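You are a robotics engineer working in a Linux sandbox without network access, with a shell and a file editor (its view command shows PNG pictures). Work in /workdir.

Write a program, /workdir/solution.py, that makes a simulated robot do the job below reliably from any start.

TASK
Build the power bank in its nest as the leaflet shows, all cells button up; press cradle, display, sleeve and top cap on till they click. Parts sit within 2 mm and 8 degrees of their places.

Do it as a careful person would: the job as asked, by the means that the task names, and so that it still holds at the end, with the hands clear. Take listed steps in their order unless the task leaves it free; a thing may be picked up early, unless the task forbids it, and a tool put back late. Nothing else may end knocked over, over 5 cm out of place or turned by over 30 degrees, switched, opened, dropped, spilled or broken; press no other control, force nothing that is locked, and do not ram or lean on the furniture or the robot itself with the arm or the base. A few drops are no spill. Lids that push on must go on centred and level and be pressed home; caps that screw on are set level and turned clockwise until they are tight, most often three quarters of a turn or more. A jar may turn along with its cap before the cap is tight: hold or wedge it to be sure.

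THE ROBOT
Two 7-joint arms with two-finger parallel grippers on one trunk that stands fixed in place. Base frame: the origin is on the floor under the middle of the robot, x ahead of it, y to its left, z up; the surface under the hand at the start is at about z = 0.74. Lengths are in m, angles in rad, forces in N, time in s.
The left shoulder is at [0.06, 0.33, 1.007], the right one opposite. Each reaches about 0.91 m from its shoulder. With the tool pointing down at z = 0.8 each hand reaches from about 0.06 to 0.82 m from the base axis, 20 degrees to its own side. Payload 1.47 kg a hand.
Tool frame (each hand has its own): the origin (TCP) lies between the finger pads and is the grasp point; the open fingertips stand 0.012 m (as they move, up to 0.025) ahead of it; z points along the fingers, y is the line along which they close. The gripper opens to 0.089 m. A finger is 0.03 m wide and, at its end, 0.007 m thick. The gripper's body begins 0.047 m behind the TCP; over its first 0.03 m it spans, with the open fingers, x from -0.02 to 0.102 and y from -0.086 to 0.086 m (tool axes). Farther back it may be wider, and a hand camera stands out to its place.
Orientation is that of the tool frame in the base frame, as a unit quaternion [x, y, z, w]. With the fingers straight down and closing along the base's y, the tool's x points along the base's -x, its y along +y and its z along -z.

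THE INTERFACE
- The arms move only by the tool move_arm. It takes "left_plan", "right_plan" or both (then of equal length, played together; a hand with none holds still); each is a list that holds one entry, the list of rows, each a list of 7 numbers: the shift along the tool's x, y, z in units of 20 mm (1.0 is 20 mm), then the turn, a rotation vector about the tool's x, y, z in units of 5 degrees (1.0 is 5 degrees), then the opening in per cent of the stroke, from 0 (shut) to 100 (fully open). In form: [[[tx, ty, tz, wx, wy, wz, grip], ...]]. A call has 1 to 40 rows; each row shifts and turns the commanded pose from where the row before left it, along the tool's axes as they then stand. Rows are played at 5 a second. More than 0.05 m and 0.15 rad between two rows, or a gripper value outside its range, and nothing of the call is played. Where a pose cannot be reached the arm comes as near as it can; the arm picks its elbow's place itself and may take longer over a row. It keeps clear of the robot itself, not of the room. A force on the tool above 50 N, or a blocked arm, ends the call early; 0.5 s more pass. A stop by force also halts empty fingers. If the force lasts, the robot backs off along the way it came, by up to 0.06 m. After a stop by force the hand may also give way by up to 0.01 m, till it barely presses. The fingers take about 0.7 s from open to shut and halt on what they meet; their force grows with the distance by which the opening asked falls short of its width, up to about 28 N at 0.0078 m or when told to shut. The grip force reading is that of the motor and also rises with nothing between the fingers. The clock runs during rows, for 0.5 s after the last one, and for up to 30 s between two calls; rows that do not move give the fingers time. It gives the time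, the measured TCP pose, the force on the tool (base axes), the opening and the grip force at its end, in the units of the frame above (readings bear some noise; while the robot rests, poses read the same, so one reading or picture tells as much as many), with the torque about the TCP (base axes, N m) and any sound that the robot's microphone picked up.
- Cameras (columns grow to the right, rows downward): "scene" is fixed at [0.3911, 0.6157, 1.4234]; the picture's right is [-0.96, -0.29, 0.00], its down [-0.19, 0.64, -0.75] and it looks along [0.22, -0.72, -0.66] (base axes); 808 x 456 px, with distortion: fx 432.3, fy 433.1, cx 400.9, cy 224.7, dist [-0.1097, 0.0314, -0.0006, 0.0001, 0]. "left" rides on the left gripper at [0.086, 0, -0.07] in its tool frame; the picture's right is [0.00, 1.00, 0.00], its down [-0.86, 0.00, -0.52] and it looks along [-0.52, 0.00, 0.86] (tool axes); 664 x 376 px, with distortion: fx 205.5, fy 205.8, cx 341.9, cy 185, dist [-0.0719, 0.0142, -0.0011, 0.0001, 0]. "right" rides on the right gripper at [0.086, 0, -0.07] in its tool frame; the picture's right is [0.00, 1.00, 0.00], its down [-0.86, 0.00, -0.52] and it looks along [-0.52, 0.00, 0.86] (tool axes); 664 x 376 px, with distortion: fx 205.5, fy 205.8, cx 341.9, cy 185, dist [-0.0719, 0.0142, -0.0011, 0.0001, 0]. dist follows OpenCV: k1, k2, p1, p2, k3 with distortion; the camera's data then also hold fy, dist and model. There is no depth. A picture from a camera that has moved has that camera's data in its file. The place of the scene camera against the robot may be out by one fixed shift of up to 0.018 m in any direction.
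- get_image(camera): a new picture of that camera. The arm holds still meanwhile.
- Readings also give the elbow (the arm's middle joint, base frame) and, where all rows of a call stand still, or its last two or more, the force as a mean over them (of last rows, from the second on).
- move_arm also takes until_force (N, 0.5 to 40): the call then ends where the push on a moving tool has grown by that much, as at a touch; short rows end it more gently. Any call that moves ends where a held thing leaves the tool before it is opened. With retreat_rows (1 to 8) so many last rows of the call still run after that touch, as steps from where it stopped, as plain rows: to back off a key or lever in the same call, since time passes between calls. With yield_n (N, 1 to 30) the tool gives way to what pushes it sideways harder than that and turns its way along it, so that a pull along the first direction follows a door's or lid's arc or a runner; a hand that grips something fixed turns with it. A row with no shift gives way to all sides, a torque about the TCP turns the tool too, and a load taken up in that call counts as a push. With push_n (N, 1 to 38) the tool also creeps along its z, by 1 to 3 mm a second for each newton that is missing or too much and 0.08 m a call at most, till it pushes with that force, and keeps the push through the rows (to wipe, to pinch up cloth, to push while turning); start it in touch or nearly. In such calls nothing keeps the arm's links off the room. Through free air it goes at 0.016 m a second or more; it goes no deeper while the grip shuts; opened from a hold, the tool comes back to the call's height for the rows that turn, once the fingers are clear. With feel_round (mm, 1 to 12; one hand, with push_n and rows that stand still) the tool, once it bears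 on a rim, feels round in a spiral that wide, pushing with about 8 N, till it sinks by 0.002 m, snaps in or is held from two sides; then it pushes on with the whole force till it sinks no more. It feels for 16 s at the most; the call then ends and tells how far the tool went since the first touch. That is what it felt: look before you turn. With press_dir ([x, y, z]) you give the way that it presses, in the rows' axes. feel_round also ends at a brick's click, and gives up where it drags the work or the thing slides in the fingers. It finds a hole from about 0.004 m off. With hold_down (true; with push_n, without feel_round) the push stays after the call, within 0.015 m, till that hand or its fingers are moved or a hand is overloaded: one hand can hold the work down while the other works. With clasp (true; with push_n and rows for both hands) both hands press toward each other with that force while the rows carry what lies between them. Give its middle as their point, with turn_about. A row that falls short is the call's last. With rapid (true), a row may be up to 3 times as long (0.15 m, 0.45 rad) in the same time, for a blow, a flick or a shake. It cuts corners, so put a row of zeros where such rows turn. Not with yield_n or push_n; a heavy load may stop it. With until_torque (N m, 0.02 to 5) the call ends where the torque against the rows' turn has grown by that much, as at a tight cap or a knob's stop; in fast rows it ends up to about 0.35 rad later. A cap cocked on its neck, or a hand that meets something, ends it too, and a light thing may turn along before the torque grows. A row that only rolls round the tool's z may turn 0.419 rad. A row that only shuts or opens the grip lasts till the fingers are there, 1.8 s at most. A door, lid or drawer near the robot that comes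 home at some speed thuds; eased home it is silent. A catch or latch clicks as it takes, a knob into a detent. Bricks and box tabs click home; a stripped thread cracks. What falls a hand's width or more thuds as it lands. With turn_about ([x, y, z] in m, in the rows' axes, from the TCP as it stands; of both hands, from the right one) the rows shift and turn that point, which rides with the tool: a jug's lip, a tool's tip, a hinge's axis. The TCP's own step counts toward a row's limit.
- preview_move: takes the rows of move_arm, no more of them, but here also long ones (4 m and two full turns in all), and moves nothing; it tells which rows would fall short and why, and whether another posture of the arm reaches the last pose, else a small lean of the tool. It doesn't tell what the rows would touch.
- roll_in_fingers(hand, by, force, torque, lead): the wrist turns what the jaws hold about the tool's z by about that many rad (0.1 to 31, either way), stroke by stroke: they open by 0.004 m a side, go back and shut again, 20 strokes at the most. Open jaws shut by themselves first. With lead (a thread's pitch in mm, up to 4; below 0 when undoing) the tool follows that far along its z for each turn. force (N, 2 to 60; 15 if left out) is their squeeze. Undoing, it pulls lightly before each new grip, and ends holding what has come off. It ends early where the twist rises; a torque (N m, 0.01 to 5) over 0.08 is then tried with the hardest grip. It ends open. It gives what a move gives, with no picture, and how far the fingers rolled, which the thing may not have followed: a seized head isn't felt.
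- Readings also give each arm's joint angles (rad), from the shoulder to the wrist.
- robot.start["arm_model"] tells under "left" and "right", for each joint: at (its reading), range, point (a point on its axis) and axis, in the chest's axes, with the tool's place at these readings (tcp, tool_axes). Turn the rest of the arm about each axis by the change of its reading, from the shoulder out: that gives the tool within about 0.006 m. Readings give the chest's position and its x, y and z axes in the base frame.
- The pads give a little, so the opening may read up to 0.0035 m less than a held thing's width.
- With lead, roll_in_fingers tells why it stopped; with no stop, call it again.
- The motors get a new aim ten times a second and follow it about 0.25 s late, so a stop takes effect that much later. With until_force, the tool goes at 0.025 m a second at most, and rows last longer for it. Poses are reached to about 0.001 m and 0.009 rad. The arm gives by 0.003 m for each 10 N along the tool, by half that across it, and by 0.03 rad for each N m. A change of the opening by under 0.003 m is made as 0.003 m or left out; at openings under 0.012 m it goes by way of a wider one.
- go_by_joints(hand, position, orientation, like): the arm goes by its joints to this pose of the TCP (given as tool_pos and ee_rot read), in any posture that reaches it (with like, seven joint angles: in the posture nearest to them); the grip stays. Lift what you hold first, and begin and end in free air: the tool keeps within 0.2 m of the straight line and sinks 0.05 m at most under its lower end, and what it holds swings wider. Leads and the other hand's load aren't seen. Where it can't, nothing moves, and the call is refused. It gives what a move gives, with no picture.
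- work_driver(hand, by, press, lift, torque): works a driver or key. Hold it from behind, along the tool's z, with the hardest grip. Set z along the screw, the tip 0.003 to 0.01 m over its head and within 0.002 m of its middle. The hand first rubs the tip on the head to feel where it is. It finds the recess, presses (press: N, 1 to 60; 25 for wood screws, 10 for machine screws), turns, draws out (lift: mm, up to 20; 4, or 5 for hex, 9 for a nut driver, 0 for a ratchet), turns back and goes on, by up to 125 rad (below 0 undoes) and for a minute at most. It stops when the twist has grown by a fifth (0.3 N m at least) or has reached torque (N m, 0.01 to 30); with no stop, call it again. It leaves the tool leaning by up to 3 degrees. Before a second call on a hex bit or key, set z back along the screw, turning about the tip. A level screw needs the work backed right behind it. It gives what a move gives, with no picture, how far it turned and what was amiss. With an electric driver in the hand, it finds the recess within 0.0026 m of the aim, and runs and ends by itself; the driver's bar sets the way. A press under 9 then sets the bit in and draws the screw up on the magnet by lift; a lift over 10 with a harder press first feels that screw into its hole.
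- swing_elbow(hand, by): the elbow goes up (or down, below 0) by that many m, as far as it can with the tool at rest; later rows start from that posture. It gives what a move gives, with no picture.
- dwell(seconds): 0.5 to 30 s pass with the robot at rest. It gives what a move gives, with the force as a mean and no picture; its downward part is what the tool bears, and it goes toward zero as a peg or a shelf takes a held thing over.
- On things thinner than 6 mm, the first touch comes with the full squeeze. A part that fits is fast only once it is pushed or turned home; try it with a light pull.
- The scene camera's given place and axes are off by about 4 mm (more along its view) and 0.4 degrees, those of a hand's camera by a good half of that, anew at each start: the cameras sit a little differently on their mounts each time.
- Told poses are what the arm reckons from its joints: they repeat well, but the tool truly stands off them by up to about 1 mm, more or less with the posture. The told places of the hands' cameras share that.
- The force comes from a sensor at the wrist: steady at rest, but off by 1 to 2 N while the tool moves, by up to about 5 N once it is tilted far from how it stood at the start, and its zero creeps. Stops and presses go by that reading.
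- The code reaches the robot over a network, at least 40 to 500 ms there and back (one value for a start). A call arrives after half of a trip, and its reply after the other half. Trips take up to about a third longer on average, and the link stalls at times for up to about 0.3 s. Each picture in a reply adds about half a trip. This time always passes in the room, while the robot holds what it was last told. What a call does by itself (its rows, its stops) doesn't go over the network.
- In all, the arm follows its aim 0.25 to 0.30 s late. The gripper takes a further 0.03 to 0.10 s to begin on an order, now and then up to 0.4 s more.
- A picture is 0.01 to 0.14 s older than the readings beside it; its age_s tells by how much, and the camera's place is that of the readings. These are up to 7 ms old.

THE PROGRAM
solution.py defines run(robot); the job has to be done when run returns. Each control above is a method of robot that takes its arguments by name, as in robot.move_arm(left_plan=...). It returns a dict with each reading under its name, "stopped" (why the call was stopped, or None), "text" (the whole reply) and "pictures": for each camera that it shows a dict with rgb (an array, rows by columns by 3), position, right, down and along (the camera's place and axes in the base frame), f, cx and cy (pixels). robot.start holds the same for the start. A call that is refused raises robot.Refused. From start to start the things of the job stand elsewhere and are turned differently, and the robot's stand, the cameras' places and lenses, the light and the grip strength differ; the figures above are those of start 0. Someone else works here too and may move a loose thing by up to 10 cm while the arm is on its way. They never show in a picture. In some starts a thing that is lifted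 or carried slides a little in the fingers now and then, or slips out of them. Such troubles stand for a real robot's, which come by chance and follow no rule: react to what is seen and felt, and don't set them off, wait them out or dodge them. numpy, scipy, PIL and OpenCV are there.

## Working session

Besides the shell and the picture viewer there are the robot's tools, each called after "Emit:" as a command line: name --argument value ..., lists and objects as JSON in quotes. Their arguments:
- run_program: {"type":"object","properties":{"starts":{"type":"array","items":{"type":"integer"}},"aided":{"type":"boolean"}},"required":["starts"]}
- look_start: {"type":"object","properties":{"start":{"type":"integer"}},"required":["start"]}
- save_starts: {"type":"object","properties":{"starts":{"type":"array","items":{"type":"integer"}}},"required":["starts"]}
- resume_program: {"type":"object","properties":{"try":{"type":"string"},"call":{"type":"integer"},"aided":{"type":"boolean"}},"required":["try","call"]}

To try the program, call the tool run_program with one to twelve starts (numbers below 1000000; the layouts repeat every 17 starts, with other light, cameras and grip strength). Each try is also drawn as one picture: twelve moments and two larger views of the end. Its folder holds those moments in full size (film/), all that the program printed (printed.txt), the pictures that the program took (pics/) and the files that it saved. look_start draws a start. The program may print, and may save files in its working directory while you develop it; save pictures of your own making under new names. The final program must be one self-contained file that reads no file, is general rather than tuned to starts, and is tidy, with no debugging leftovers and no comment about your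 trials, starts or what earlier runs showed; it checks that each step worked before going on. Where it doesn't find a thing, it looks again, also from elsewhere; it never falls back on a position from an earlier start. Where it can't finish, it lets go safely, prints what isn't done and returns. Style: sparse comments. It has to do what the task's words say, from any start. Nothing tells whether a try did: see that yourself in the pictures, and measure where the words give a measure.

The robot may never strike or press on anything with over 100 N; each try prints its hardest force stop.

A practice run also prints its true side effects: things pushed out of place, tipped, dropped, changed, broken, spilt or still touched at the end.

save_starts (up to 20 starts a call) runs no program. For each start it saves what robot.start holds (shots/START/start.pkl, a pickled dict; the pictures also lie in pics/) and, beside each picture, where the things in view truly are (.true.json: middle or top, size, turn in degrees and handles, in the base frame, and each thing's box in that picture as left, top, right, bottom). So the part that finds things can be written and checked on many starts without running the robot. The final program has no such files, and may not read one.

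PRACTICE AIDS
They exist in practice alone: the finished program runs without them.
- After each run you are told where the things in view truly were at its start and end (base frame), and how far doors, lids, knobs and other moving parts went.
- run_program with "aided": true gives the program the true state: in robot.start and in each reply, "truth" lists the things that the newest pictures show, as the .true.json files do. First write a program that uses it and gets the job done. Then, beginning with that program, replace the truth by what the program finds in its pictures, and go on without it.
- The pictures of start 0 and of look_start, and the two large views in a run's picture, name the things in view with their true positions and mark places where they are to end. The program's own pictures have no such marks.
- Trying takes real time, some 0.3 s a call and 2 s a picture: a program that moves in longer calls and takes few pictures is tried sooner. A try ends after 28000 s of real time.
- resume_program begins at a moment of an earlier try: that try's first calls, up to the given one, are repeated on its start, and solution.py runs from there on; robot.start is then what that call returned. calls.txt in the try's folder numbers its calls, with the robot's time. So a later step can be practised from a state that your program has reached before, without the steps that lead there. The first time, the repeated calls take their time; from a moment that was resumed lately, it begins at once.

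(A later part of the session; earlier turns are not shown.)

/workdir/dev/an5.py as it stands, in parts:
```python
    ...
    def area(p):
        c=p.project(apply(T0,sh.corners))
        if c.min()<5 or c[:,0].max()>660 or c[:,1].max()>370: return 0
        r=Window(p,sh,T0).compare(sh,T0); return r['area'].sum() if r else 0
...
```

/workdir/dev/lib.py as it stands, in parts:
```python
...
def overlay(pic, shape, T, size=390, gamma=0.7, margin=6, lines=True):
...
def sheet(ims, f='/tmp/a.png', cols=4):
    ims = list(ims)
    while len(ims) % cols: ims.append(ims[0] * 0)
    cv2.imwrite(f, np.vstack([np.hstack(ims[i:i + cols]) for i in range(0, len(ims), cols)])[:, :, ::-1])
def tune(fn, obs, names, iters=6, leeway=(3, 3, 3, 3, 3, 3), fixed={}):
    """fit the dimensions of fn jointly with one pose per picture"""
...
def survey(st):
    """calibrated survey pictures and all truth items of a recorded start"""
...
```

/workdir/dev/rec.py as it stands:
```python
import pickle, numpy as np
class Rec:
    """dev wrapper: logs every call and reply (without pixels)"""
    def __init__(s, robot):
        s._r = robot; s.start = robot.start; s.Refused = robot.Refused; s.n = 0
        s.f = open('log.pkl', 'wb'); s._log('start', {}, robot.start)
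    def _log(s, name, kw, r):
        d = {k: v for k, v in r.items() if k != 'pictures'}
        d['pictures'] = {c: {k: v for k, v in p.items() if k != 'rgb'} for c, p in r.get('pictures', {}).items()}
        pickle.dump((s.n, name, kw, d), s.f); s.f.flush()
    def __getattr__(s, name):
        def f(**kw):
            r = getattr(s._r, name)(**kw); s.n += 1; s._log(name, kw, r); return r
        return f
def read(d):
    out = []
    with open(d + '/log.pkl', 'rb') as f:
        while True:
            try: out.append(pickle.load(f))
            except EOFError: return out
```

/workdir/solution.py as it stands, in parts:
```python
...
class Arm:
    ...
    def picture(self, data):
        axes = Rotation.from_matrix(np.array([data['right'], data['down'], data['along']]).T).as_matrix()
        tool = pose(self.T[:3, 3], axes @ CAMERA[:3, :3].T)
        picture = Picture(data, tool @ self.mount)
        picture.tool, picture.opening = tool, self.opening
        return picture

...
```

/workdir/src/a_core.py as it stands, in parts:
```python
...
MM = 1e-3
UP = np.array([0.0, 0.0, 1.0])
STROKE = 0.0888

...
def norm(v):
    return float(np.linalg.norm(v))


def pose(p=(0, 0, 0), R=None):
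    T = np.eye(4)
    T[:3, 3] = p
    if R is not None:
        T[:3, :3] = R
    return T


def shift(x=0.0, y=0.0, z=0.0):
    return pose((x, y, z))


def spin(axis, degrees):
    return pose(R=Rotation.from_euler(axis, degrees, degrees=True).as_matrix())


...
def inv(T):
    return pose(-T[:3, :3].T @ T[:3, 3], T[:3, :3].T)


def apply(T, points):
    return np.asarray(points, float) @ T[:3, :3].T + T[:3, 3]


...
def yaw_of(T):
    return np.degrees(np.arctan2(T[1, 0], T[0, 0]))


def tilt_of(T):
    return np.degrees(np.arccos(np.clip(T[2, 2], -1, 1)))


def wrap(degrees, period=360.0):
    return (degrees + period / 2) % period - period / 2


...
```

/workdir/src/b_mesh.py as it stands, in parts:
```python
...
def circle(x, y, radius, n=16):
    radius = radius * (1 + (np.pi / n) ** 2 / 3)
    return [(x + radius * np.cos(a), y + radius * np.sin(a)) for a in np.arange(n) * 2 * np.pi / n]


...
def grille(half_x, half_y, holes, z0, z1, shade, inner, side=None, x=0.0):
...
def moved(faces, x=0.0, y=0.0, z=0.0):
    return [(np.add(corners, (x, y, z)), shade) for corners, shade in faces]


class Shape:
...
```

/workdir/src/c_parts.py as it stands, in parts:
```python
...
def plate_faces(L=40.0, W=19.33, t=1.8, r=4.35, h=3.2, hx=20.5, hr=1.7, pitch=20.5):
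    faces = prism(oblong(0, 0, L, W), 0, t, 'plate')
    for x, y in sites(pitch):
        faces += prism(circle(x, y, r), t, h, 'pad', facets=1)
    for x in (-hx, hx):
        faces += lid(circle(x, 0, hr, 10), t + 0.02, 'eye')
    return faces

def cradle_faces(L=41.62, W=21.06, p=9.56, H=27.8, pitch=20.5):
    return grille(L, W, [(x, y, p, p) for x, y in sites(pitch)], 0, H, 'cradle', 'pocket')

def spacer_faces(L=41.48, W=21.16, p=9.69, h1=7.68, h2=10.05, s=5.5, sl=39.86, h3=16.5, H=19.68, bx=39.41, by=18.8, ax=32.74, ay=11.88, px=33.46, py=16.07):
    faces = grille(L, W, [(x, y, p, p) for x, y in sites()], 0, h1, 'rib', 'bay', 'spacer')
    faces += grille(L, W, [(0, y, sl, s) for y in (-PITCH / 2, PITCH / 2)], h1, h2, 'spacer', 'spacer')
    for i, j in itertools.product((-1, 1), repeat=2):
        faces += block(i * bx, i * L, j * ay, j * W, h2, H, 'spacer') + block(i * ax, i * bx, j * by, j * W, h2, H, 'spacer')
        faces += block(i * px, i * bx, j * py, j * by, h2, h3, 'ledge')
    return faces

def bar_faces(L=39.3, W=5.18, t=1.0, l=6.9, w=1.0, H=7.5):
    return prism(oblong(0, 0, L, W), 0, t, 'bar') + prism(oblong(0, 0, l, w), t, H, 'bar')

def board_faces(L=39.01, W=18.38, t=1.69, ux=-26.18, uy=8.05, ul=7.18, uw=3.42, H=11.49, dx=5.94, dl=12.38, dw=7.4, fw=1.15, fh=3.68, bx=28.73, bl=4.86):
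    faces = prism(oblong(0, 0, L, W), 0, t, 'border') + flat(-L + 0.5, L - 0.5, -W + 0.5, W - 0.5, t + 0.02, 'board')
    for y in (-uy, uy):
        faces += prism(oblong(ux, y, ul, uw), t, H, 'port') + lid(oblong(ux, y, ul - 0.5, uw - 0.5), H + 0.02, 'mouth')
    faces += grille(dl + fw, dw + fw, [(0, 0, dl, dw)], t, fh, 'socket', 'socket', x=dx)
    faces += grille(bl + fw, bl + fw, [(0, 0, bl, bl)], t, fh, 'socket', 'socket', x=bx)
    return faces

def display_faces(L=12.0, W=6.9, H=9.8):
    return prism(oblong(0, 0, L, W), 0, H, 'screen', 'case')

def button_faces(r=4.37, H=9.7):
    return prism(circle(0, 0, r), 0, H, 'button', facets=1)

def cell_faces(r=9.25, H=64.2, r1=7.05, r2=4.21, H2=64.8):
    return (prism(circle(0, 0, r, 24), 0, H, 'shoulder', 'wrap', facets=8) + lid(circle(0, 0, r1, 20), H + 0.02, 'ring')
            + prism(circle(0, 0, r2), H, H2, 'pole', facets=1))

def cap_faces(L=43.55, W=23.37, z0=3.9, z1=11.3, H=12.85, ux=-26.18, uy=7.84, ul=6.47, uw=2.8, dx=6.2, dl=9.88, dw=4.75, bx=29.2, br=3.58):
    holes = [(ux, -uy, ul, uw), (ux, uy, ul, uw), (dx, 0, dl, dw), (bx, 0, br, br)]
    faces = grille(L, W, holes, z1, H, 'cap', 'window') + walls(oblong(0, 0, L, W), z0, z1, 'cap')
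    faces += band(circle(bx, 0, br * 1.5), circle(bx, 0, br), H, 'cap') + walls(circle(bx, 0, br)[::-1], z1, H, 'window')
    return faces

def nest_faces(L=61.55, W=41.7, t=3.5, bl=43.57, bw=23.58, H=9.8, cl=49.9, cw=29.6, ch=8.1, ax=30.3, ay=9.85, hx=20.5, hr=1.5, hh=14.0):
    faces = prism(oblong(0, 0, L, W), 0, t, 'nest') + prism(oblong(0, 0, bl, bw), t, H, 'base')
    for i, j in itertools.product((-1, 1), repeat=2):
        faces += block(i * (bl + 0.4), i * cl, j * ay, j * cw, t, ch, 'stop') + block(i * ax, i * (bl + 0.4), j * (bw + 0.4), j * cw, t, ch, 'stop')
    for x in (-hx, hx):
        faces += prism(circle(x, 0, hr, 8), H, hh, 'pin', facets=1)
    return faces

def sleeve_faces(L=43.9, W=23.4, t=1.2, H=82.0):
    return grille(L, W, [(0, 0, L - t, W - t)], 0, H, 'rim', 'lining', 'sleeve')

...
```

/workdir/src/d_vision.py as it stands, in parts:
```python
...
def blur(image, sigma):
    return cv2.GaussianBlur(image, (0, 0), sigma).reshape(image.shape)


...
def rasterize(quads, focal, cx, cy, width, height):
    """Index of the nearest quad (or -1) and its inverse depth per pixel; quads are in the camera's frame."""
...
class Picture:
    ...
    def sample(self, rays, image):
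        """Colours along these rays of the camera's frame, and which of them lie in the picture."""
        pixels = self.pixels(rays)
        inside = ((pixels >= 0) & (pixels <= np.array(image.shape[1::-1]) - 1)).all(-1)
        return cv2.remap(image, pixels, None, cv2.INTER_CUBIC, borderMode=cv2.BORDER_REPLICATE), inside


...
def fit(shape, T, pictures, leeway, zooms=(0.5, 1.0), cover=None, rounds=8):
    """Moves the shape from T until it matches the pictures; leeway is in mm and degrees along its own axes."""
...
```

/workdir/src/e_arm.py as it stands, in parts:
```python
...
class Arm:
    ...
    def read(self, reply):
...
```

View /tmp/a.png

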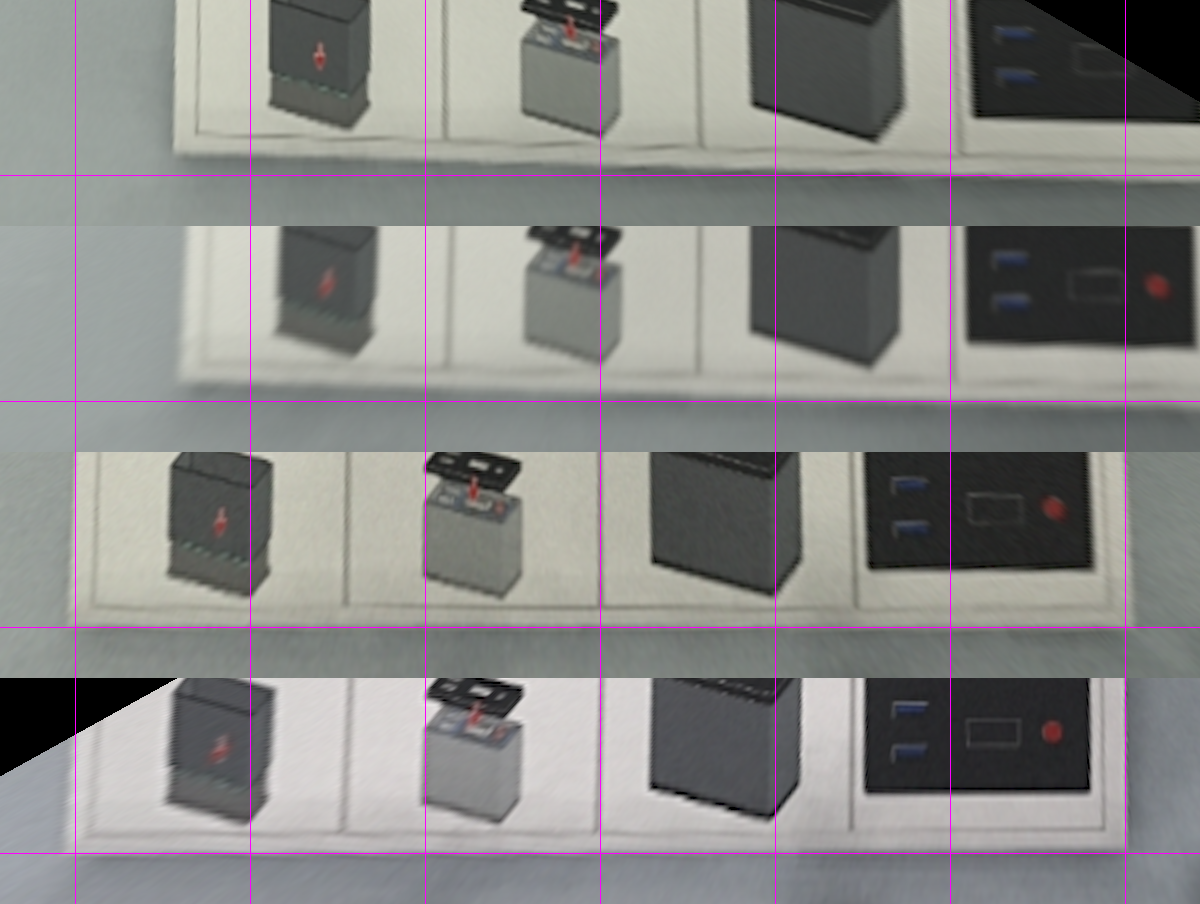

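```bash
cd /workdir && cat > /tmp/t.py <<'E'
import sys; sys.path.insert(0,'/workdir/dev')
from lib import *
def rack_faces(px=44.,py=44.,o=15.5,i=10.5,H=22.):
    return [f for a in range(4) for b in range(2) for f in moved(grille(o,o,[(0,0,i,i)],0,H,'rack','well'),(a-1.5)*px,(b-.5)*py)]
obs=[];ims=[]
for st in (9,11,15,13):
    ps,tr=survey(st); pl=tr[0]['centre']; N=np.array([pl[0]+.075,pl[1]-.13,.746])
    m=fit(Shape(rack_faces()),pose(N+[.125,-.16,0])@spin('z',-90),[ps[5],ps[6]],(9,9,.1,.01,.01,1),zooms=(.25,.5,1)); print(st,m.score,m.T[:3,3]-N,yaw_of(m.T)); obs+=[(ps[5],m.T),(ps[6],m.T)]
sh,o=tune(rack_faces,obs,'px py o i H'.split(),iters=8,leeway=(.3,.3,.001,.001,.001,.1))
sheet([overlay(a[0],sh,a[1],lines=l,size=400) for a in o[:2] for l in (0,1)],cols=4)
E
python3 /tmp/t.py
```

```text
9 0.44242942 [ 0.124 -0.157  0.   ] -89.99673294063905
11 0.4072538 [ 0.125 -0.158  0.   ] -90.05277595693646
15 0.38561863 [ 0.124 -0.159  0.   ] -89.72496489596666
13 0.45819908 [ 0.128 -0.159  0.   ] -89.95987854007939
rack_faces score [0.47 0.45 0.47 0.41 0.39 0.51 0.49 0.39] last step 0.19 
   px=43.04(0.02), py=45.64(0.01), o=12.67(0.01), i=12.74(0.01), H=21.94(0.04)
```

View /tmp/a.png

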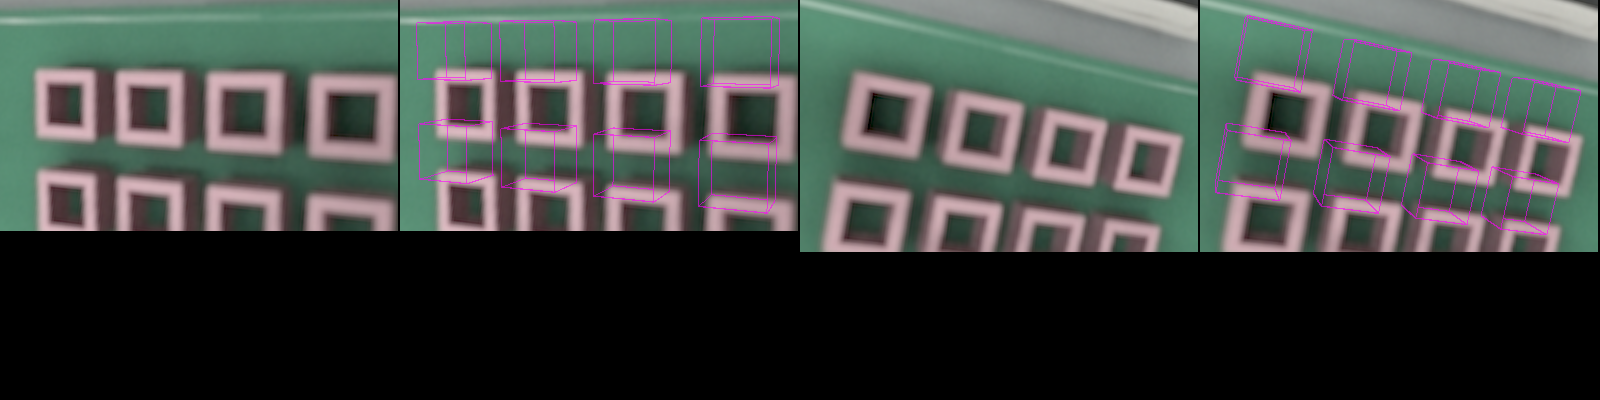

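```bash
cd /workdir && sed -i 's/\[.125,-.16,0\]/[.103,-.167,0]/' /tmp/t.py && python3 /tmp/t.py
```

```text
9 0.49682033 [ 0.104 -0.163 -0.001] -89.89979788377718
11 0.46651554 [ 0.105 -0.163 -0.001] -89.94611651885202
15 0.47370374 [ 0.104 -0.163 -0.   ] -89.90280132379773
13 0.5517167 [ 0.103 -0.159 -0.   ] -89.99677183383297
rack_faces score [0.84 0.83 0.87 0.84 0.82 0.87 0.9  0.85] last step 0.02 
   px=41.53(0.00), py=45.47(0.00), o=14.80(0.00), i=9.99(0.00), H=20.13(0.01)
```

```bash
cd /workdir && cat >> src/c_parts.py <<'E'

def rack_faces():
    tube = grille(14.8, 14.8, [(0, 0, 10, 10)], 0, 20.1, 'rack', 'well')
    return [face for i in range(4) for j in range(2) for face in moved(tube, (i - 1.5) * 41.5, (j - 0.5) * 45.5)]


UPRIGHT, FLIPPED = [np.eye(4)], [spin('x', 180)]
ON_SIDE, ON_END = [spin('x', 90), spin('x', -90)], [spin('y', 90), spin('y', -90)]


class Kind:
    """A sort of thing. `tone` covers `share` of it from above, its outline is sharpest `level` mm up, `period` is
    the turn that leaves it looking the same and `good` the score that tells it from others."""

    def __init__(self, name, faces, tone, share, level, period, good, rests=(UPRIGHT,), count=1):
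        self.name, self.shape, self.tone, self.share = name, Shape(faces), tone, share
        self.level, self.period, self.good, self.rests, self.count = level * MM, period, good, rests, count
        self.size = self.shape.high - self.shape.low


TUMBLES = (UPRIGHT, ON_SIDE, FLIPPED, ON_END)
NEST = Kind('nest', nest_faces(), 'grey', 0.9, 3.5, 180, 0.6)
RACK = Kind('rack', rack_faces(), 'pink', 0.4, 20, 180, 0.6)
PLATE = Kind('contact plate', plate_faces(), 'pale', 0.7, 7, 180, 0.55)
CRADLE = Kind('cradle', cradle_faces(), 'dark', 0.9, 28, 180, 0.5, TUMBLES)
CELL = Kind('cell', cell_faces(), 'teal', 0.9, 9, 0, 0.45, count=8)
SPACER = Kind('spacer', spacer_faces(), 'pale', 0.5, 10, 180, 0.6, TUMBLES)
BAR = Kind('contact bar', bar_faces(), 'warm', 0.8, 7, 180, 0.55, count=2)
BOARD = Kind('charging board', board_faces(), 'blue', 0.7, 7, 360, 0.4)
DISPLAY = Kind('display', display_faces(), 'dim', 0.8, 10, 180, 0.35, TUMBLES)
BUTTON = Kind('button', button_faces(), 'red', 0.6, 8, 0, 0.5, (UPRIGHT, ON_SIDE[:1]))
SLEEVE = Kind('sleeve', sleeve_faces(), 'grey', 0.9, 82, 180, 0.5, (ON_SIDE[:1], UPRIGHT, ON_END[:1]))
CAP = Kind('top cap', cap_faces(), 'dark', 0.8, 13, 360, 0.5, TUMBLES[:3])
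KINDS = (NEST, RACK, CELL, BOARD, BAR, BUTTON, SPACER, PLATE, CRADLE, SLEEVE, CAP, DISPLAY)
E
cat > src/f_find.py <<'E'


# ---------------------------------------------------------------- finding things

GRID = 2 * MM
AREA = np.dstack(np.meshgrid(np.arange(0.26, 0.88, GRID), np.arange(-0.54, 0.54, GRID)))


def ramp(value, zero, one):
    return np.clip((value - zero) / (one - zero), 0, 1)


def tones(colours):
    """How much each pixel looks like the named materials; the colours are balanced on the green mat."""
    total = colours.clip(0).sum(-1) + 0.03
    r, g, b = np.moveaxis((colours.clip(0) + 0.01) / total[..., None], -1, 0)
    glow, grey = np.log(total), ramp(np.maximum(np.maximum(r, g), b), 0.48, 0.41)
    return dict(mat=ramp(g, 0.45, 0.5), teal=ramp((b - r) / g, 0.34, 0.42) * ramp(g - b, 0.05, 0.12),
                red=ramp(r - g, 0.2, 0.4) * ramp(b, 0.27, 0.22), warm=ramp(r - b, 0.08, 0.2) * ramp(g - b, 0.02, 0.07),
                pink=ramp(r - g, 0.08, 0.16) * ramp(b - g, -0.02, 0.02), blue=ramp(b, 0.42, 0.5), grey=grey,
                pale=grey * ramp(glow, 0.6, 1.2), dark=grey * ramp(glow, 0.6, 0.1), dim=grey * ramp(glow, 2.2, 0.6),
                glow=glow, green=4 * g)


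class Thing:
    def __init__(self, kind, T):
        self.kind, self.T = kind, T

    @property
    def middle(self):
        return apply(self.T, self.kind.shape.middle)


def quads_of(things):
    return np.concatenate([np.zeros((0, 4, 3))] + [apply(thing.T, thing.kind.shape.quads) for thing in things])


class View:
    """What a picture shows apart from the hand and the things that are known already."""

    def __init__(self, picture, known):
        light = blur(picture.light, 0.7)
        green = (light[..., 1] > 2 * light[..., 0]) & (light[..., 1] > 1.3 * light[..., 2])
        if green.mean() > 0.04:
            self.colours = light * np.float32([0.137, 0.55, 0.31]) / np.median(light[green], 0)
        else:
            self.colours = light * 0.8 / np.median(light[:len(light) // 2], (0, 1))
        self.picture = picture
        quads = apply(inv(picture.frame), np.concatenate([picture.hand, quads_of(known)]))
        self.near = cv2.dilate(rasterize(quads, 200, 450, 250, 900, 500)[1].astype(np.float32), np.ones((5, 5)))

    def at(self, points):
        """Tones at these points, and how well they are seen."""
        rays = apply(inv(self.picture.frame), points)
        colours, inside = self.picture.sample(rays, self.colours)
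        depth = np.maximum(rays[..., 2], 1e-3)
        spots = (rays[..., :2] / depth[..., None] * 200 + (450, 250)).astype(np.float32)
        inside &= cv2.remap(self.near, spots, None, cv2.INTER_NEAREST) * (depth + 3 * MM) < 1
        return tones(colours), (inside * (0.25 / np.linalg.norm(rays, axis=-1)) ** 6).astype(np.float32)


def slice_through(views, area, z):
    """Tones and edge directions on a surface of height z, averaged over the views."""
    sums, total = {}, 0.003
    for view in views:
        seen, weight = view.at(np.dstack([area, np.broadcast_to(z, area.shape[:2])]))
        weight = cv2.erode(weight, np.ones((3, 3)))
        slopes = [cv2.Sobel(seen[name], -1, 1, 0) + 1j * cv2.Sobel(seen[name], -1, 0, 1) for name in ('glow', 'green')]
        edge = sum(s * s for s in slopes) / (sum(np.abs(s) ** 2 for s in slopes) + 0.1)
        for name, value in dict(seen, cos=edge.real, sin=edge.imag).items():
            sums[name] = sums.get(name, 0) + value * weight
        total = total + weight
    return {name: (value / total).astype(np.float32) for name, value in sums.items()}


def peaks(score, count, spacing):
    score = score.copy()
    for _ in range(count):
        row, column = np.unravel_index(score.argmax(), score.shape)
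        if score[row, column] < 0.15:
            return
        yield row, column
        cv2.circle(score, (int(column), int(row)), int(spacing / GRID), 0, -1)


def outline_scores(layers, kind, size):
    """For each spot, how well an oblong of that size and the kind's tone suits, and at which turn."""
    n = int(norm(size[:2]) / 2 / GRID) + 5
    spots = (np.arange(-n, n + 1) + 1j * np.arange(-n, n + 1)[:, None]) * GRID
    best, turn = np.zeros(layers['glow'].shape, np.float32), np.zeros(layers['glow'].shape)

    def mean(name, kernel, weights):
        return cv2.filter2D(layers[name], -1, (kernel / weights.sum()).astype(np.float32))

    for yaw in np.arange(0, 180, 5 if n > 15 else 15):
        local = spots * np.exp(-1j * np.radians(yaw))
        x, y = np.abs(local.real) - size[0] / 2, np.abs(local.imag) - size[1] / 2
        out = np.maximum(x, y)
        rim, inner, outer = np.exp(-(out / GRID) ** 2), out < -GRID / 2, (out > GRID) & (out < 4 * GRID)
        facing = rim * np.where(x > y, 1, -1) * np.exp(2j * np.radians(yaw))
        inside = mean(kind.tone, inner, inner)
        edges = mean('cos', facing.real, rim) + mean('sin', facing.imag, rim)
        score = np.minimum(inside / kind.share, 1) ** 2 * (edges + 0.5 * (inside - mean(kind.tone, outer, outer)))
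        turn[score > best] = yaw
        best = np.maximum(best, score)
    return best, turn


class Bench:
    """The table with its mat, the leaflet and everything that has been found on it."""

    def __init__(self, pictures):
        self.table, self.things = 0.74, []
        views = [View(picture, []) for picture in pictures]
        green = slice_through(views, AREA, self.table + MAT)['mat'] > 0.5
        outlines, _ = cv2.findContours(cv2.morphologyEx(green.astype(np.uint8), cv2.MORPH_CLOSE, np.ones((5, 5))),
                                       cv2.RETR_EXTERNAL, cv2.CHAIN_APPROX_NONE)
        rim = AREA[0, 0] + max(outlines, key=cv2.contourArea)[:, 0] * GRID
        middle = (rim.min(0) + rim.max(0)) / 2
        self.mat = np.array([[self.commonest(rim[side * (rim[:, i] - middle[i]) > 0, i]) for i in (0, 1)] for side in (-1, 1)])
        self.leaflet = self.find_leaflet(slice_through(views, AREA, self.table))

    @staticmethod
    def commonest(values):
        return values[np.argmax((np.abs(values - values[:, None]) < GRID / 2).sum(1))]

    def find_leaflet(self, layers):
        """The leaflet's foot is the long step from dull to bright behind the mat."""
        glow, green = layers['glow'], layers['mat']
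        step = (np.roll(glow, -1, 1) - np.roll(glow, 1, 1)).clip(-0.4, 0.4) * (1 - np.roll(green, 2, 1))
        step[AREA[..., 0] < self.mat[1, 0] - 0.02] = 0
        best = (-1, None)
        for yaw in np.arange(-10, 10.1, 0.5):
            line = np.zeros((211, 41), np.float32)
            line[np.arange(211), np.round(20 - (np.arange(211) - 105) * np.tan(np.radians(yaw))).astype(int)] = 1
            score = cv2.filter2D(step, -1, line, borderType=cv2.BORDER_CONSTANT)
            if score.max() > best[0]:
                best = score.max(), shift(*AREA.reshape(-1, 2)[score.argmax()], self.table) @ spin('z', yaw)
        return best[1]

    def ground(self, xy, soft=1e-6):
        inside = np.minimum(xy - self.mat[0], self.mat[1] - xy).min(-1)
        return self.table + MAT * ramp(inside, -soft, soft)

    def guesses(self, kind, rests, views, area, count):
        size = np.abs(rests[0][:3, :3]) @ kind.size
        ground = self.ground(area, max(size[:2]) / 2)
        layers = slice_through(views, area, ground + (kind.level if rests is UPRIGHT else size[2]))
        score, turn = outline_scores(layers, kind, size)
        turns = (0, 90) if kind is SLEEVE and rests is not UPRIGHT else (0, 180) if kind.period == 360 else (0,)
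        for spot in peaks(score, count, min(size[:2]) / 2 + 0.008):
            yield score[spot], [shift(*area[spot], ground[spot] + size[2] / 2) @ spin('z', turn[spot] + yaw) @ rest
                                @ pose(-kind.shape.middle) for yaw in turns for rest in rests]

    def cell_guesses(self, views, area, count):
        """Teal spots near the ground, each with the rod through it that is teal in all views."""
        ground = self.ground(area, 0.005)
        score = blur(slice_through(views, area, ground + 0.012)['teal'] ** 2
                     + 0.5 * slice_through(views, area, ground + 0.04)['teal'] ** 2, 2.5)
        turns = np.array([spin('z', yaw) @ spin('y', tilt) for tilt in range(0, 91, 15)
                          for yaw in (range(0, 360, 15) if tilt else [0])])
        probes = np.array([(x, y, z) for z in (-26, -13, 0, 13, 26) for x, y in circle(0, 0, 4.5, 4)]) * MM
        offsets = np.array(list(itertools.product(range(-30, 31, 3), range(-30, 31, 3), [0]))) * MM
        for spot in peaks(score, count, 0.014):
            axes = turns[:, :3, 2]
            middles = np.r_[area[spot], ground[spot]] + offsets[:, None] + np.outer(
                0.0325 * axes[:, 2] + 0.009 * np.hypot(axes[:, 0], axes[:, 1]), UP)
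            near = np.linalg.norm(np.cross(middles - np.r_[area[spot], ground[spot] + 0.012], axes), axis=2) < 0.007
            middles, chosen = middles[near], turns[np.nonzero(near)[1]]
            seen = [view.at(middles[:, None] + probes @ chosen[:, :3, :3].transpose(0, 2, 1)) for view in views]
            teal = sum(tone['teal'] * weight ** 0.3 for tone, weight in seen) / (sum(w ** 0.3 for _, w in seen) + 0.1)
            i = np.argmax(teal.mean(1) + 0.05 * (chosen[:, 2, 2] > 0.99))
            yield teal[i].mean(), [pose(middles[i]) @ chosen[i] @ flip @ pose(-CELL.shape.middle) for flip in UPRIGHT + FLIPPED]

    def examine(self, kind, T, views):
        corners = apply(T, kind.shape.middle + 0.7 * (kind.shape.corners - kind.shape.middle))[None]
        worth = [view.at(corners)[1].mean() for view in views]
        pictures = [views[i].picture for i in np.argsort(worth)[::-1][:3] if worth[i] > 0.05 * max(worth)]
        zooms = (0.4, 1.0) if kind.size.max() > 0.05 else (1.0,)
        return fit(kind.shape, T, pictures, (4, 4, 5, 6, 6, 6 if kind.period else 0), zooms, quads_of(self.things), 6)

    def search(self, kind, pictures, area=AREA):
        """Adds the things of this kind that are missing and show in the pictures."""
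        for rests in kind.rests:
            while len(self.all(kind)) < kind.count:
                views, best = [View(picture, self.things) for picture in pictures], (0, None)
                for hint, poses in self.cell_guesses(views, area, 4) if kind is CELL else self.guesses(kind, rests, views, area, 5):
                    if 0.9 * hint < best[0]:
                        break
                    match = max((self.examine(kind, T, views) for T in poses), key=lambda m: m.score)
                    self.note(kind, hint, match)
                    if match.score > kind.good and hint * match.score > best[0]:
                        best = hint * match.score, match.T
                        if kind.count > 1:
                            break
                if best[1] is None:
                    break
                self.things.append(Thing(kind, best[1]))

    def note(self, *a):
        pass

    def all(self, kind):
        return [thing for thing in self.things if thing.kind is kind]
E
sed -i 's/^STROKE = 0.0888/STROKE = 0.0888\nMAT = 0.006/' src/a_core.py
cat > dev/det.py <<'E'
import sys; sys.path.insert(0,'/workdir/dev')
from lib import *
NM={'contact plate':PLATE,'lithium cell':CELL,'cell spacer':SPACER,'contact bar':BAR,'charging board':BOARD,'power button cap':BUTTON,'cell cradle':CRADLE,'charge display':DISPLAY,'metal sleeve':SLEEVE,'top cap':CAP}
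for st in map(int,sys.argv[1:]):
    ps,tr=survey(st); t0=time.time(); b=Bench(ps); notes={}
    b.note=lambda k,h,m: notes.setdefault(k.name,[]).append((h,m))
    for k in KINDS: b.search(k,ps)
    N=b.all(NEST)[0].T[:3,3]
    print('== start',st,'%.0fs'%(time.time()-t0),'nest',N,'mat',(b.mat-N[:2]).ravel(),'leaf',b.leaflet[:2,3]-N[:2],yaw_of(b.leaflet).round(1),'MISSING',[k.name for k in KINDS if len(b.all(k))<k.count])
    print('  ',' '.join(k.split()[-1]+':'+','.join('%s%d/%d'%('*' if any(t.T is m.T for t in b.things) else '',h*100,m.score*100) for h,m in v) for k,v in notes.items()))
    for t in tr:
        k=NM[t['name']]; c=b.all(k)
        if not c: continue
        th=min(c,key=lambda x:norm(x.middle-t['centre'])); d=(th.middle-t['centre'])/MM; dy=wrap(yaw_of(th.T)-t['yaw'],k.period) if k.period else 0; dt=tilt_of(th.T)-t['tilt']
        if norm(d)>2.5 or abs(dy)>3 or abs(dt)>6: print('   OFF',k.name,t['centre'],d.round(1),round(dy,1),round(dt,1))
    pickle.dump((b.mat,b.leaflet,[(t.kind.name,t.T) for t in b.things]),open('/workdir/dev/bench%d.pkl'%st,'wb'))
E
(python3 dev/det.py 9 10 > /tmp/d1.txt 2>&1 &); python3 dev/det.py 3 12; sleep 5; cat /tmp/d1.txt
```

```text
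== start 3 36s nest [ 0.57  -0.035  0.745] mat [-0.128 -0.339  0.168  0.337] leaf [ 0.308 -0.295] 0.0 MISSING []
   nest:*130/82 rack:*90/78 cell:*87/69,*85/63,*84/66,*84/62,*79/68,82/36,*77/72,82/36,*89/58,82/36,81/36,*80/53 board:*125/59 bar:*130/84,*81/83 button:*98/74 spacer:131/44,*90/79 plate:*131/74 cradle:*119/78 sleeve:*90/75 cap:*123/50 display:*83/60
   OFF cell [0.699, 0.077, 0.778] [ -8.9 -73.7  -1.1] 0 0.9
   OFF cell [0.581, -0.421, 0.749] [4.1 7.2 5.2] 0 -18.6
   OFF sleeve [0.45, -0.187, 0.769] [-0.5  1.6 -3.2] 89.7 0.1
== start 12 33s nest [0.57  0.015 0.745] mat [-0.128 -0.339  0.168  0.339] leaf [ 0.308 -0.345] 0.0 MISSING []
   nest:*130/82 rack:*90/78 cell:*84/67,*80/70,*81/68,*81/68,*78/66,*89/49,*73/69,*74/69 board:*126/49 bar:*138/83,*135/83 button:*96/77 spacer:127/44,*93/77 plate:*134/75 cradle:*80/67,79/42,76/67,67/59 sleeve:*65/72 cap:*118/63,107/0 display:*103/56,70/19
   OFF cell [0.762, -0.024, 0.77] [-0.4  1.8 -2.1] 0 0.3
   OFF cell [0.687, -0.26, 0.778] [-0.9 -3.9  0.2] 0 7.7
   OFF contact bar [0.485, 0.27, 0.758] [-1.2  0.4 -1.4] 0.1 19.5
   OFF contact bar [0.53, 0.27, 0.758] [ 0.3  0.4 -0.8] -0.1 8.4
== start 9 35s nest [ 0.57  -0.035  0.745] mat [-0.126 -0.337  0.168  0.337] leaf [ 0.308 -0.295] 0.0 MISSING []
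   nest:*132/84 rack:*85/78 cell:*83/65,*81/73,*78/72,*77/74,*85/63,*76/71,*69/76,*71/72 board:*129/52 bar:*137/83,*136/83 button:*95/77 spacer:130/44,*95/80 plate:*135/76 cradle:104/56,84/70,*75/78,66/50 sleeve:*123/79 cap:*123/63,120/0 display:*80/59,63/43,59/68,59/59,58/48
   OFF contact bar [0.53, 0.22, 0.758] [ 1.1  0.4 -1.1] -0.0 6.6
== start 10 34s nest [0.57  0.014 0.744] mat [-0.128 -0.338  0.168  0.338] leaf [ 0.308 -0.33 ] 0.0 MISSING []
   nest:*136/84 rack:*84/74 cell:*89/60,*80/65,*80/65,*81/69,79/44,*62/70,79/44,*76/46,*55/71,*57/71 board:*129/50 bar:*135/84,*22/82 button:*96/72 spacer:129/40,*91/79 plate:*134/75 cradle:*85/75,80/70 sleeve:*94/70 cap:*118/60,103/0 display:*75/58,58/39,55/44,49/71
   OFF cell [0.731, -0.28, 0.778] [ 3.3 -0.6 -1.1] 0 5.8
   OFF cell [0.732, -0.183, 0.778] [-0.7  7.1 -2.4] 0 14.6
   OFF charging board [0.6, 0.27, 0.76] [-0.4 -0.3 -2.9] -0.1 0.7
```

```bash
cd /workdir && python3 - <<'E'
s=open('src/f_find.py').read()
s=s.replace("step[AREA[..., 0] < self.mat[1, 0] - 0.02] = 0","step[np.abs(AREA[..., 0] - self.mat[1, 0] - 0.03) > 0.05] = 0")
s=s.replace("glow=glow, green=4 * g)","black=ramp(g, 0.5, 0.44) * ramp(glow, -0.8, -1.4), glow=glow, green=4 * g)")
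s=s.replace("""            i = np.argmax(teal.mean(1) + 0.05 * (chosen[:, 2, 2] > 0.99))
            yield teal[i].mean(), [pose(middles[i]) @ chosen[i] @ flip @ pose(-CELL.shape.middle) for flip in UPRIGHT + FLIPPED]
""","""            teal, stance = teal.mean(1), np.digitize(chosen[:, 2, 2], (0.01, 0.99))
            best = [i for i in (np.argmax(teal * (stance == k)) for k in range(3)) if teal[i] > teal.max() - 0.15]
            yield teal.max(), [pose(middles[i]) @ chosen[i] @ flip @ pose(-CELL.shape.middle)
                               for i in best for flip in UPRIGHT + FLIPPED]
""")
a=s.index("    def examine("); b=s.index("    def search(")
s=s[:a]+'''    def examine(self, kind, T, views):
        """Fits the kind from T in the best views, keeping it level where the ground is."""
        corners = apply(T, kind.shape.middle + 0.7 * (kind.shape.corners - kind.shape.middle))
        worth = [view.at(corners[None])[1].mean() for view in views]
        pictures = [views[i].picture for i in np.argsort(worth)[::-1][:3] if worth[i] > 0.05 * max(worth)]
        level = np.ptp(self.ground(apply(T, kind.shape.corners)[:, :2], 2 * MM)) == 0 and np.abs(T[2, :3]).max() > 0.999
        rise, lean = (5 if kind.level == 7 * MM else 1, 0.5) if level else (4, 8)
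        leeway = np.r_[np.abs(T[:3, :3].T) @ (5, 5, rise), np.abs(T[:3, :3].T) @ (lean, lean, 8)]
        leeway[5] *= kind.period > 0
        return fit(kind.shape, T, pictures, leeway, (0.5, 1.0) if kind.size.max() > 0.05 else (1.0,), quads_of(self.things))

'''+s[b:]
open('src/f_find.py','w').write(s)
s=open('src/c_parts.py').read()
s=s.replace("cradle_faces(), 'dark', 0.9","cradle_faces(), 'black', 0.75")
open('src/c_parts.py','w').write(s)
E
cat >> dev/det.py <<'E'
    if os.environ.get('SHOW'):
        ims=[]
        for k in os.environ['SHOW'].split(','):
            for h,m in notes[k][-4:]:
                ims+=[overlay(p,m.shape,m.T,size=250,margin=14) for p in sorted(ps,key=lambda p:norm(p.frame[:3,3]-m.T[:3,3]))[:3]]
        sheet(ims,cols=6)
E
(python3 dev/det.py 10 > /tmp/d1.txt 2>&1 &); SHOW="cell,sleeve,top cap" python3 -m cProfile -s cumtime dev/det.py 3 | head -40 | cut -c1-330;  cat /tmp/d1.txt
```

```text
== start 3 39s nest [ 0.57  -0.035  0.745] mat [-0.128 -0.339  0.168  0.337] leaf [0.194 0.009] 0.0 MISSING []
   nest:*130/82 rack:*90/77 cell:*87/69,*89/65,*84/67,*87/64,*82/68,*82/64,*77/72,*89/56 board:*125/60 bar:*130/84,*81/83 button:*98/74 spacer:131/43,*91/80 plate:*131/75 cradle:*115/78 sleeve:*90/76 cap:*123/50 display:*83/60
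   OFF cell [0.581, -0.421, 0.749] [ 2.9  1.  -3.1] 0 0.7
   OFF sleeve [0.45, -0.187, 0.769] [-1.1 -1.4 -2.1] -0.7 -1.3
         2784219 function calls (2769097 primitive calls) in 40.093 seconds

   Ordered by: cumulative time

   ncalls  tottime  percall  cumtime  percall filename:lineno(function)
    385/1    0.003    0.000   40.169   40.169 {built-in method builtins.exec}
        1    0.004    0.004   40.169   40.169 det.py:1(<module>)
       12    0.011    0.001   38.122    3.177 f_find.py:188(search)
       35    0.003    0.000   18.170    0.519 f_find.py:145(guesses)
       12    0.404    0.034   14.277    1.190 f_find.py:86(outline_scores)
     1577   14.115    0.009   14.115    0.009 {filter2D}
     1536    0.034    0.000   13.870    0.009 f_find.py:92(mean)
1473/1064    0.002    0.000   11.404    0.011 {built-in method builtins.max}
       69    0.000    0.000   11.402    0.165 f_find.py:196(<genexpr>)
       48    0.004    0.000   11.402    0.238 f_find.py:177(examine)
       48    0.036    0.001   11.269    0.235 d_vision.py:201(fit)
     2156    0.018    0.000   10.631    0.005 d_vision.py:210(<genexpr>)
     1588    1.707    0.001   10.613    0.007 d_vision.py:130(compare)
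      688    1.247    0.002    9.593    0.014 f_find.py:52(at)
       30    0.669    0.022    9.291    0.310 f_find.py:62(slice_through)
       16    0.132    0.008    6.654    0.416 f_find.py:155(cell_guesses)
      989    0.202    0.000    4.732    0.005 d_vision.py:68(sample)
    55902    3.926    0.000    3.926    0.000 {method 'reduce' of 'numpy.ufunc' objects}
     1774    1.350    0.001    2.958    0.002 d_vision.py:18(rasterize)
     1588    0.133    0.000    2.636    0.002 d_vision.py:98(render)
     1677    2.116    0.001    2.116    0.001 {remap}
      688    0.583    0.001    2.013    0.003 f_find.py:13(tones)
      168    0.767    0.005    2.009    0.012 f_find.py:41(__init__)
     1588    1.103    0.001    1.962    0.001 d_vision.py:112(sensitivity)
    29878    0.025    0.000    1.915    0.000 d_vision.py:10(blur)
    29878    1.871    0.000    1.871    0.000 {GaussianBlur}
      989    1.750    0.002    1.848    0.002 d_vision.py:58(pixels)
     6352    0.551    0.000    1.420    0.000 d_vision.py:158(edges)
       56    0.003    0.000    1.239    0.022 __init__.py:1(<module>)
    25001    0.023    0.000    1.229    0.000 {method 'sum' of 'numpy.ndarray' objects}
    25001    0.011    0.000    1.206    0.000 _methods.py:49(_sum)
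== start 10 40s nest [0.57  0.014 0.744] mat [-0.128 -0.338  0.168  0.338] leaf [0.194 0.002] 0.0 MISSING []
   nest:*136/84 rack:*84/74 cell:*92/60,*82/66,*83/67,*81/71,*79/66,*66/77,*56/75,*57/72 board:*129/51 bar:*135/84,*22/82 button:*96/72 spacer:129/39,*91/79 plate:*134/75 cradle:*98/75,95/71 sleeve:*94/70 cap:*118/60,103/0 display:*75/58,58/41,50/49,49/44,49/69
   OFF cell [0.673, -0.21, 0.781] [-3.   1.4 -1.7] 0 6.5
   OFF cell [0.605, -0.117, 0.778] [-1.   2.3 -0.6] 0 5.0
   OFF charging board [0.6, 0.27, 0.76] [-0.5 -0.4 -2.8] -0.1 0.5
```

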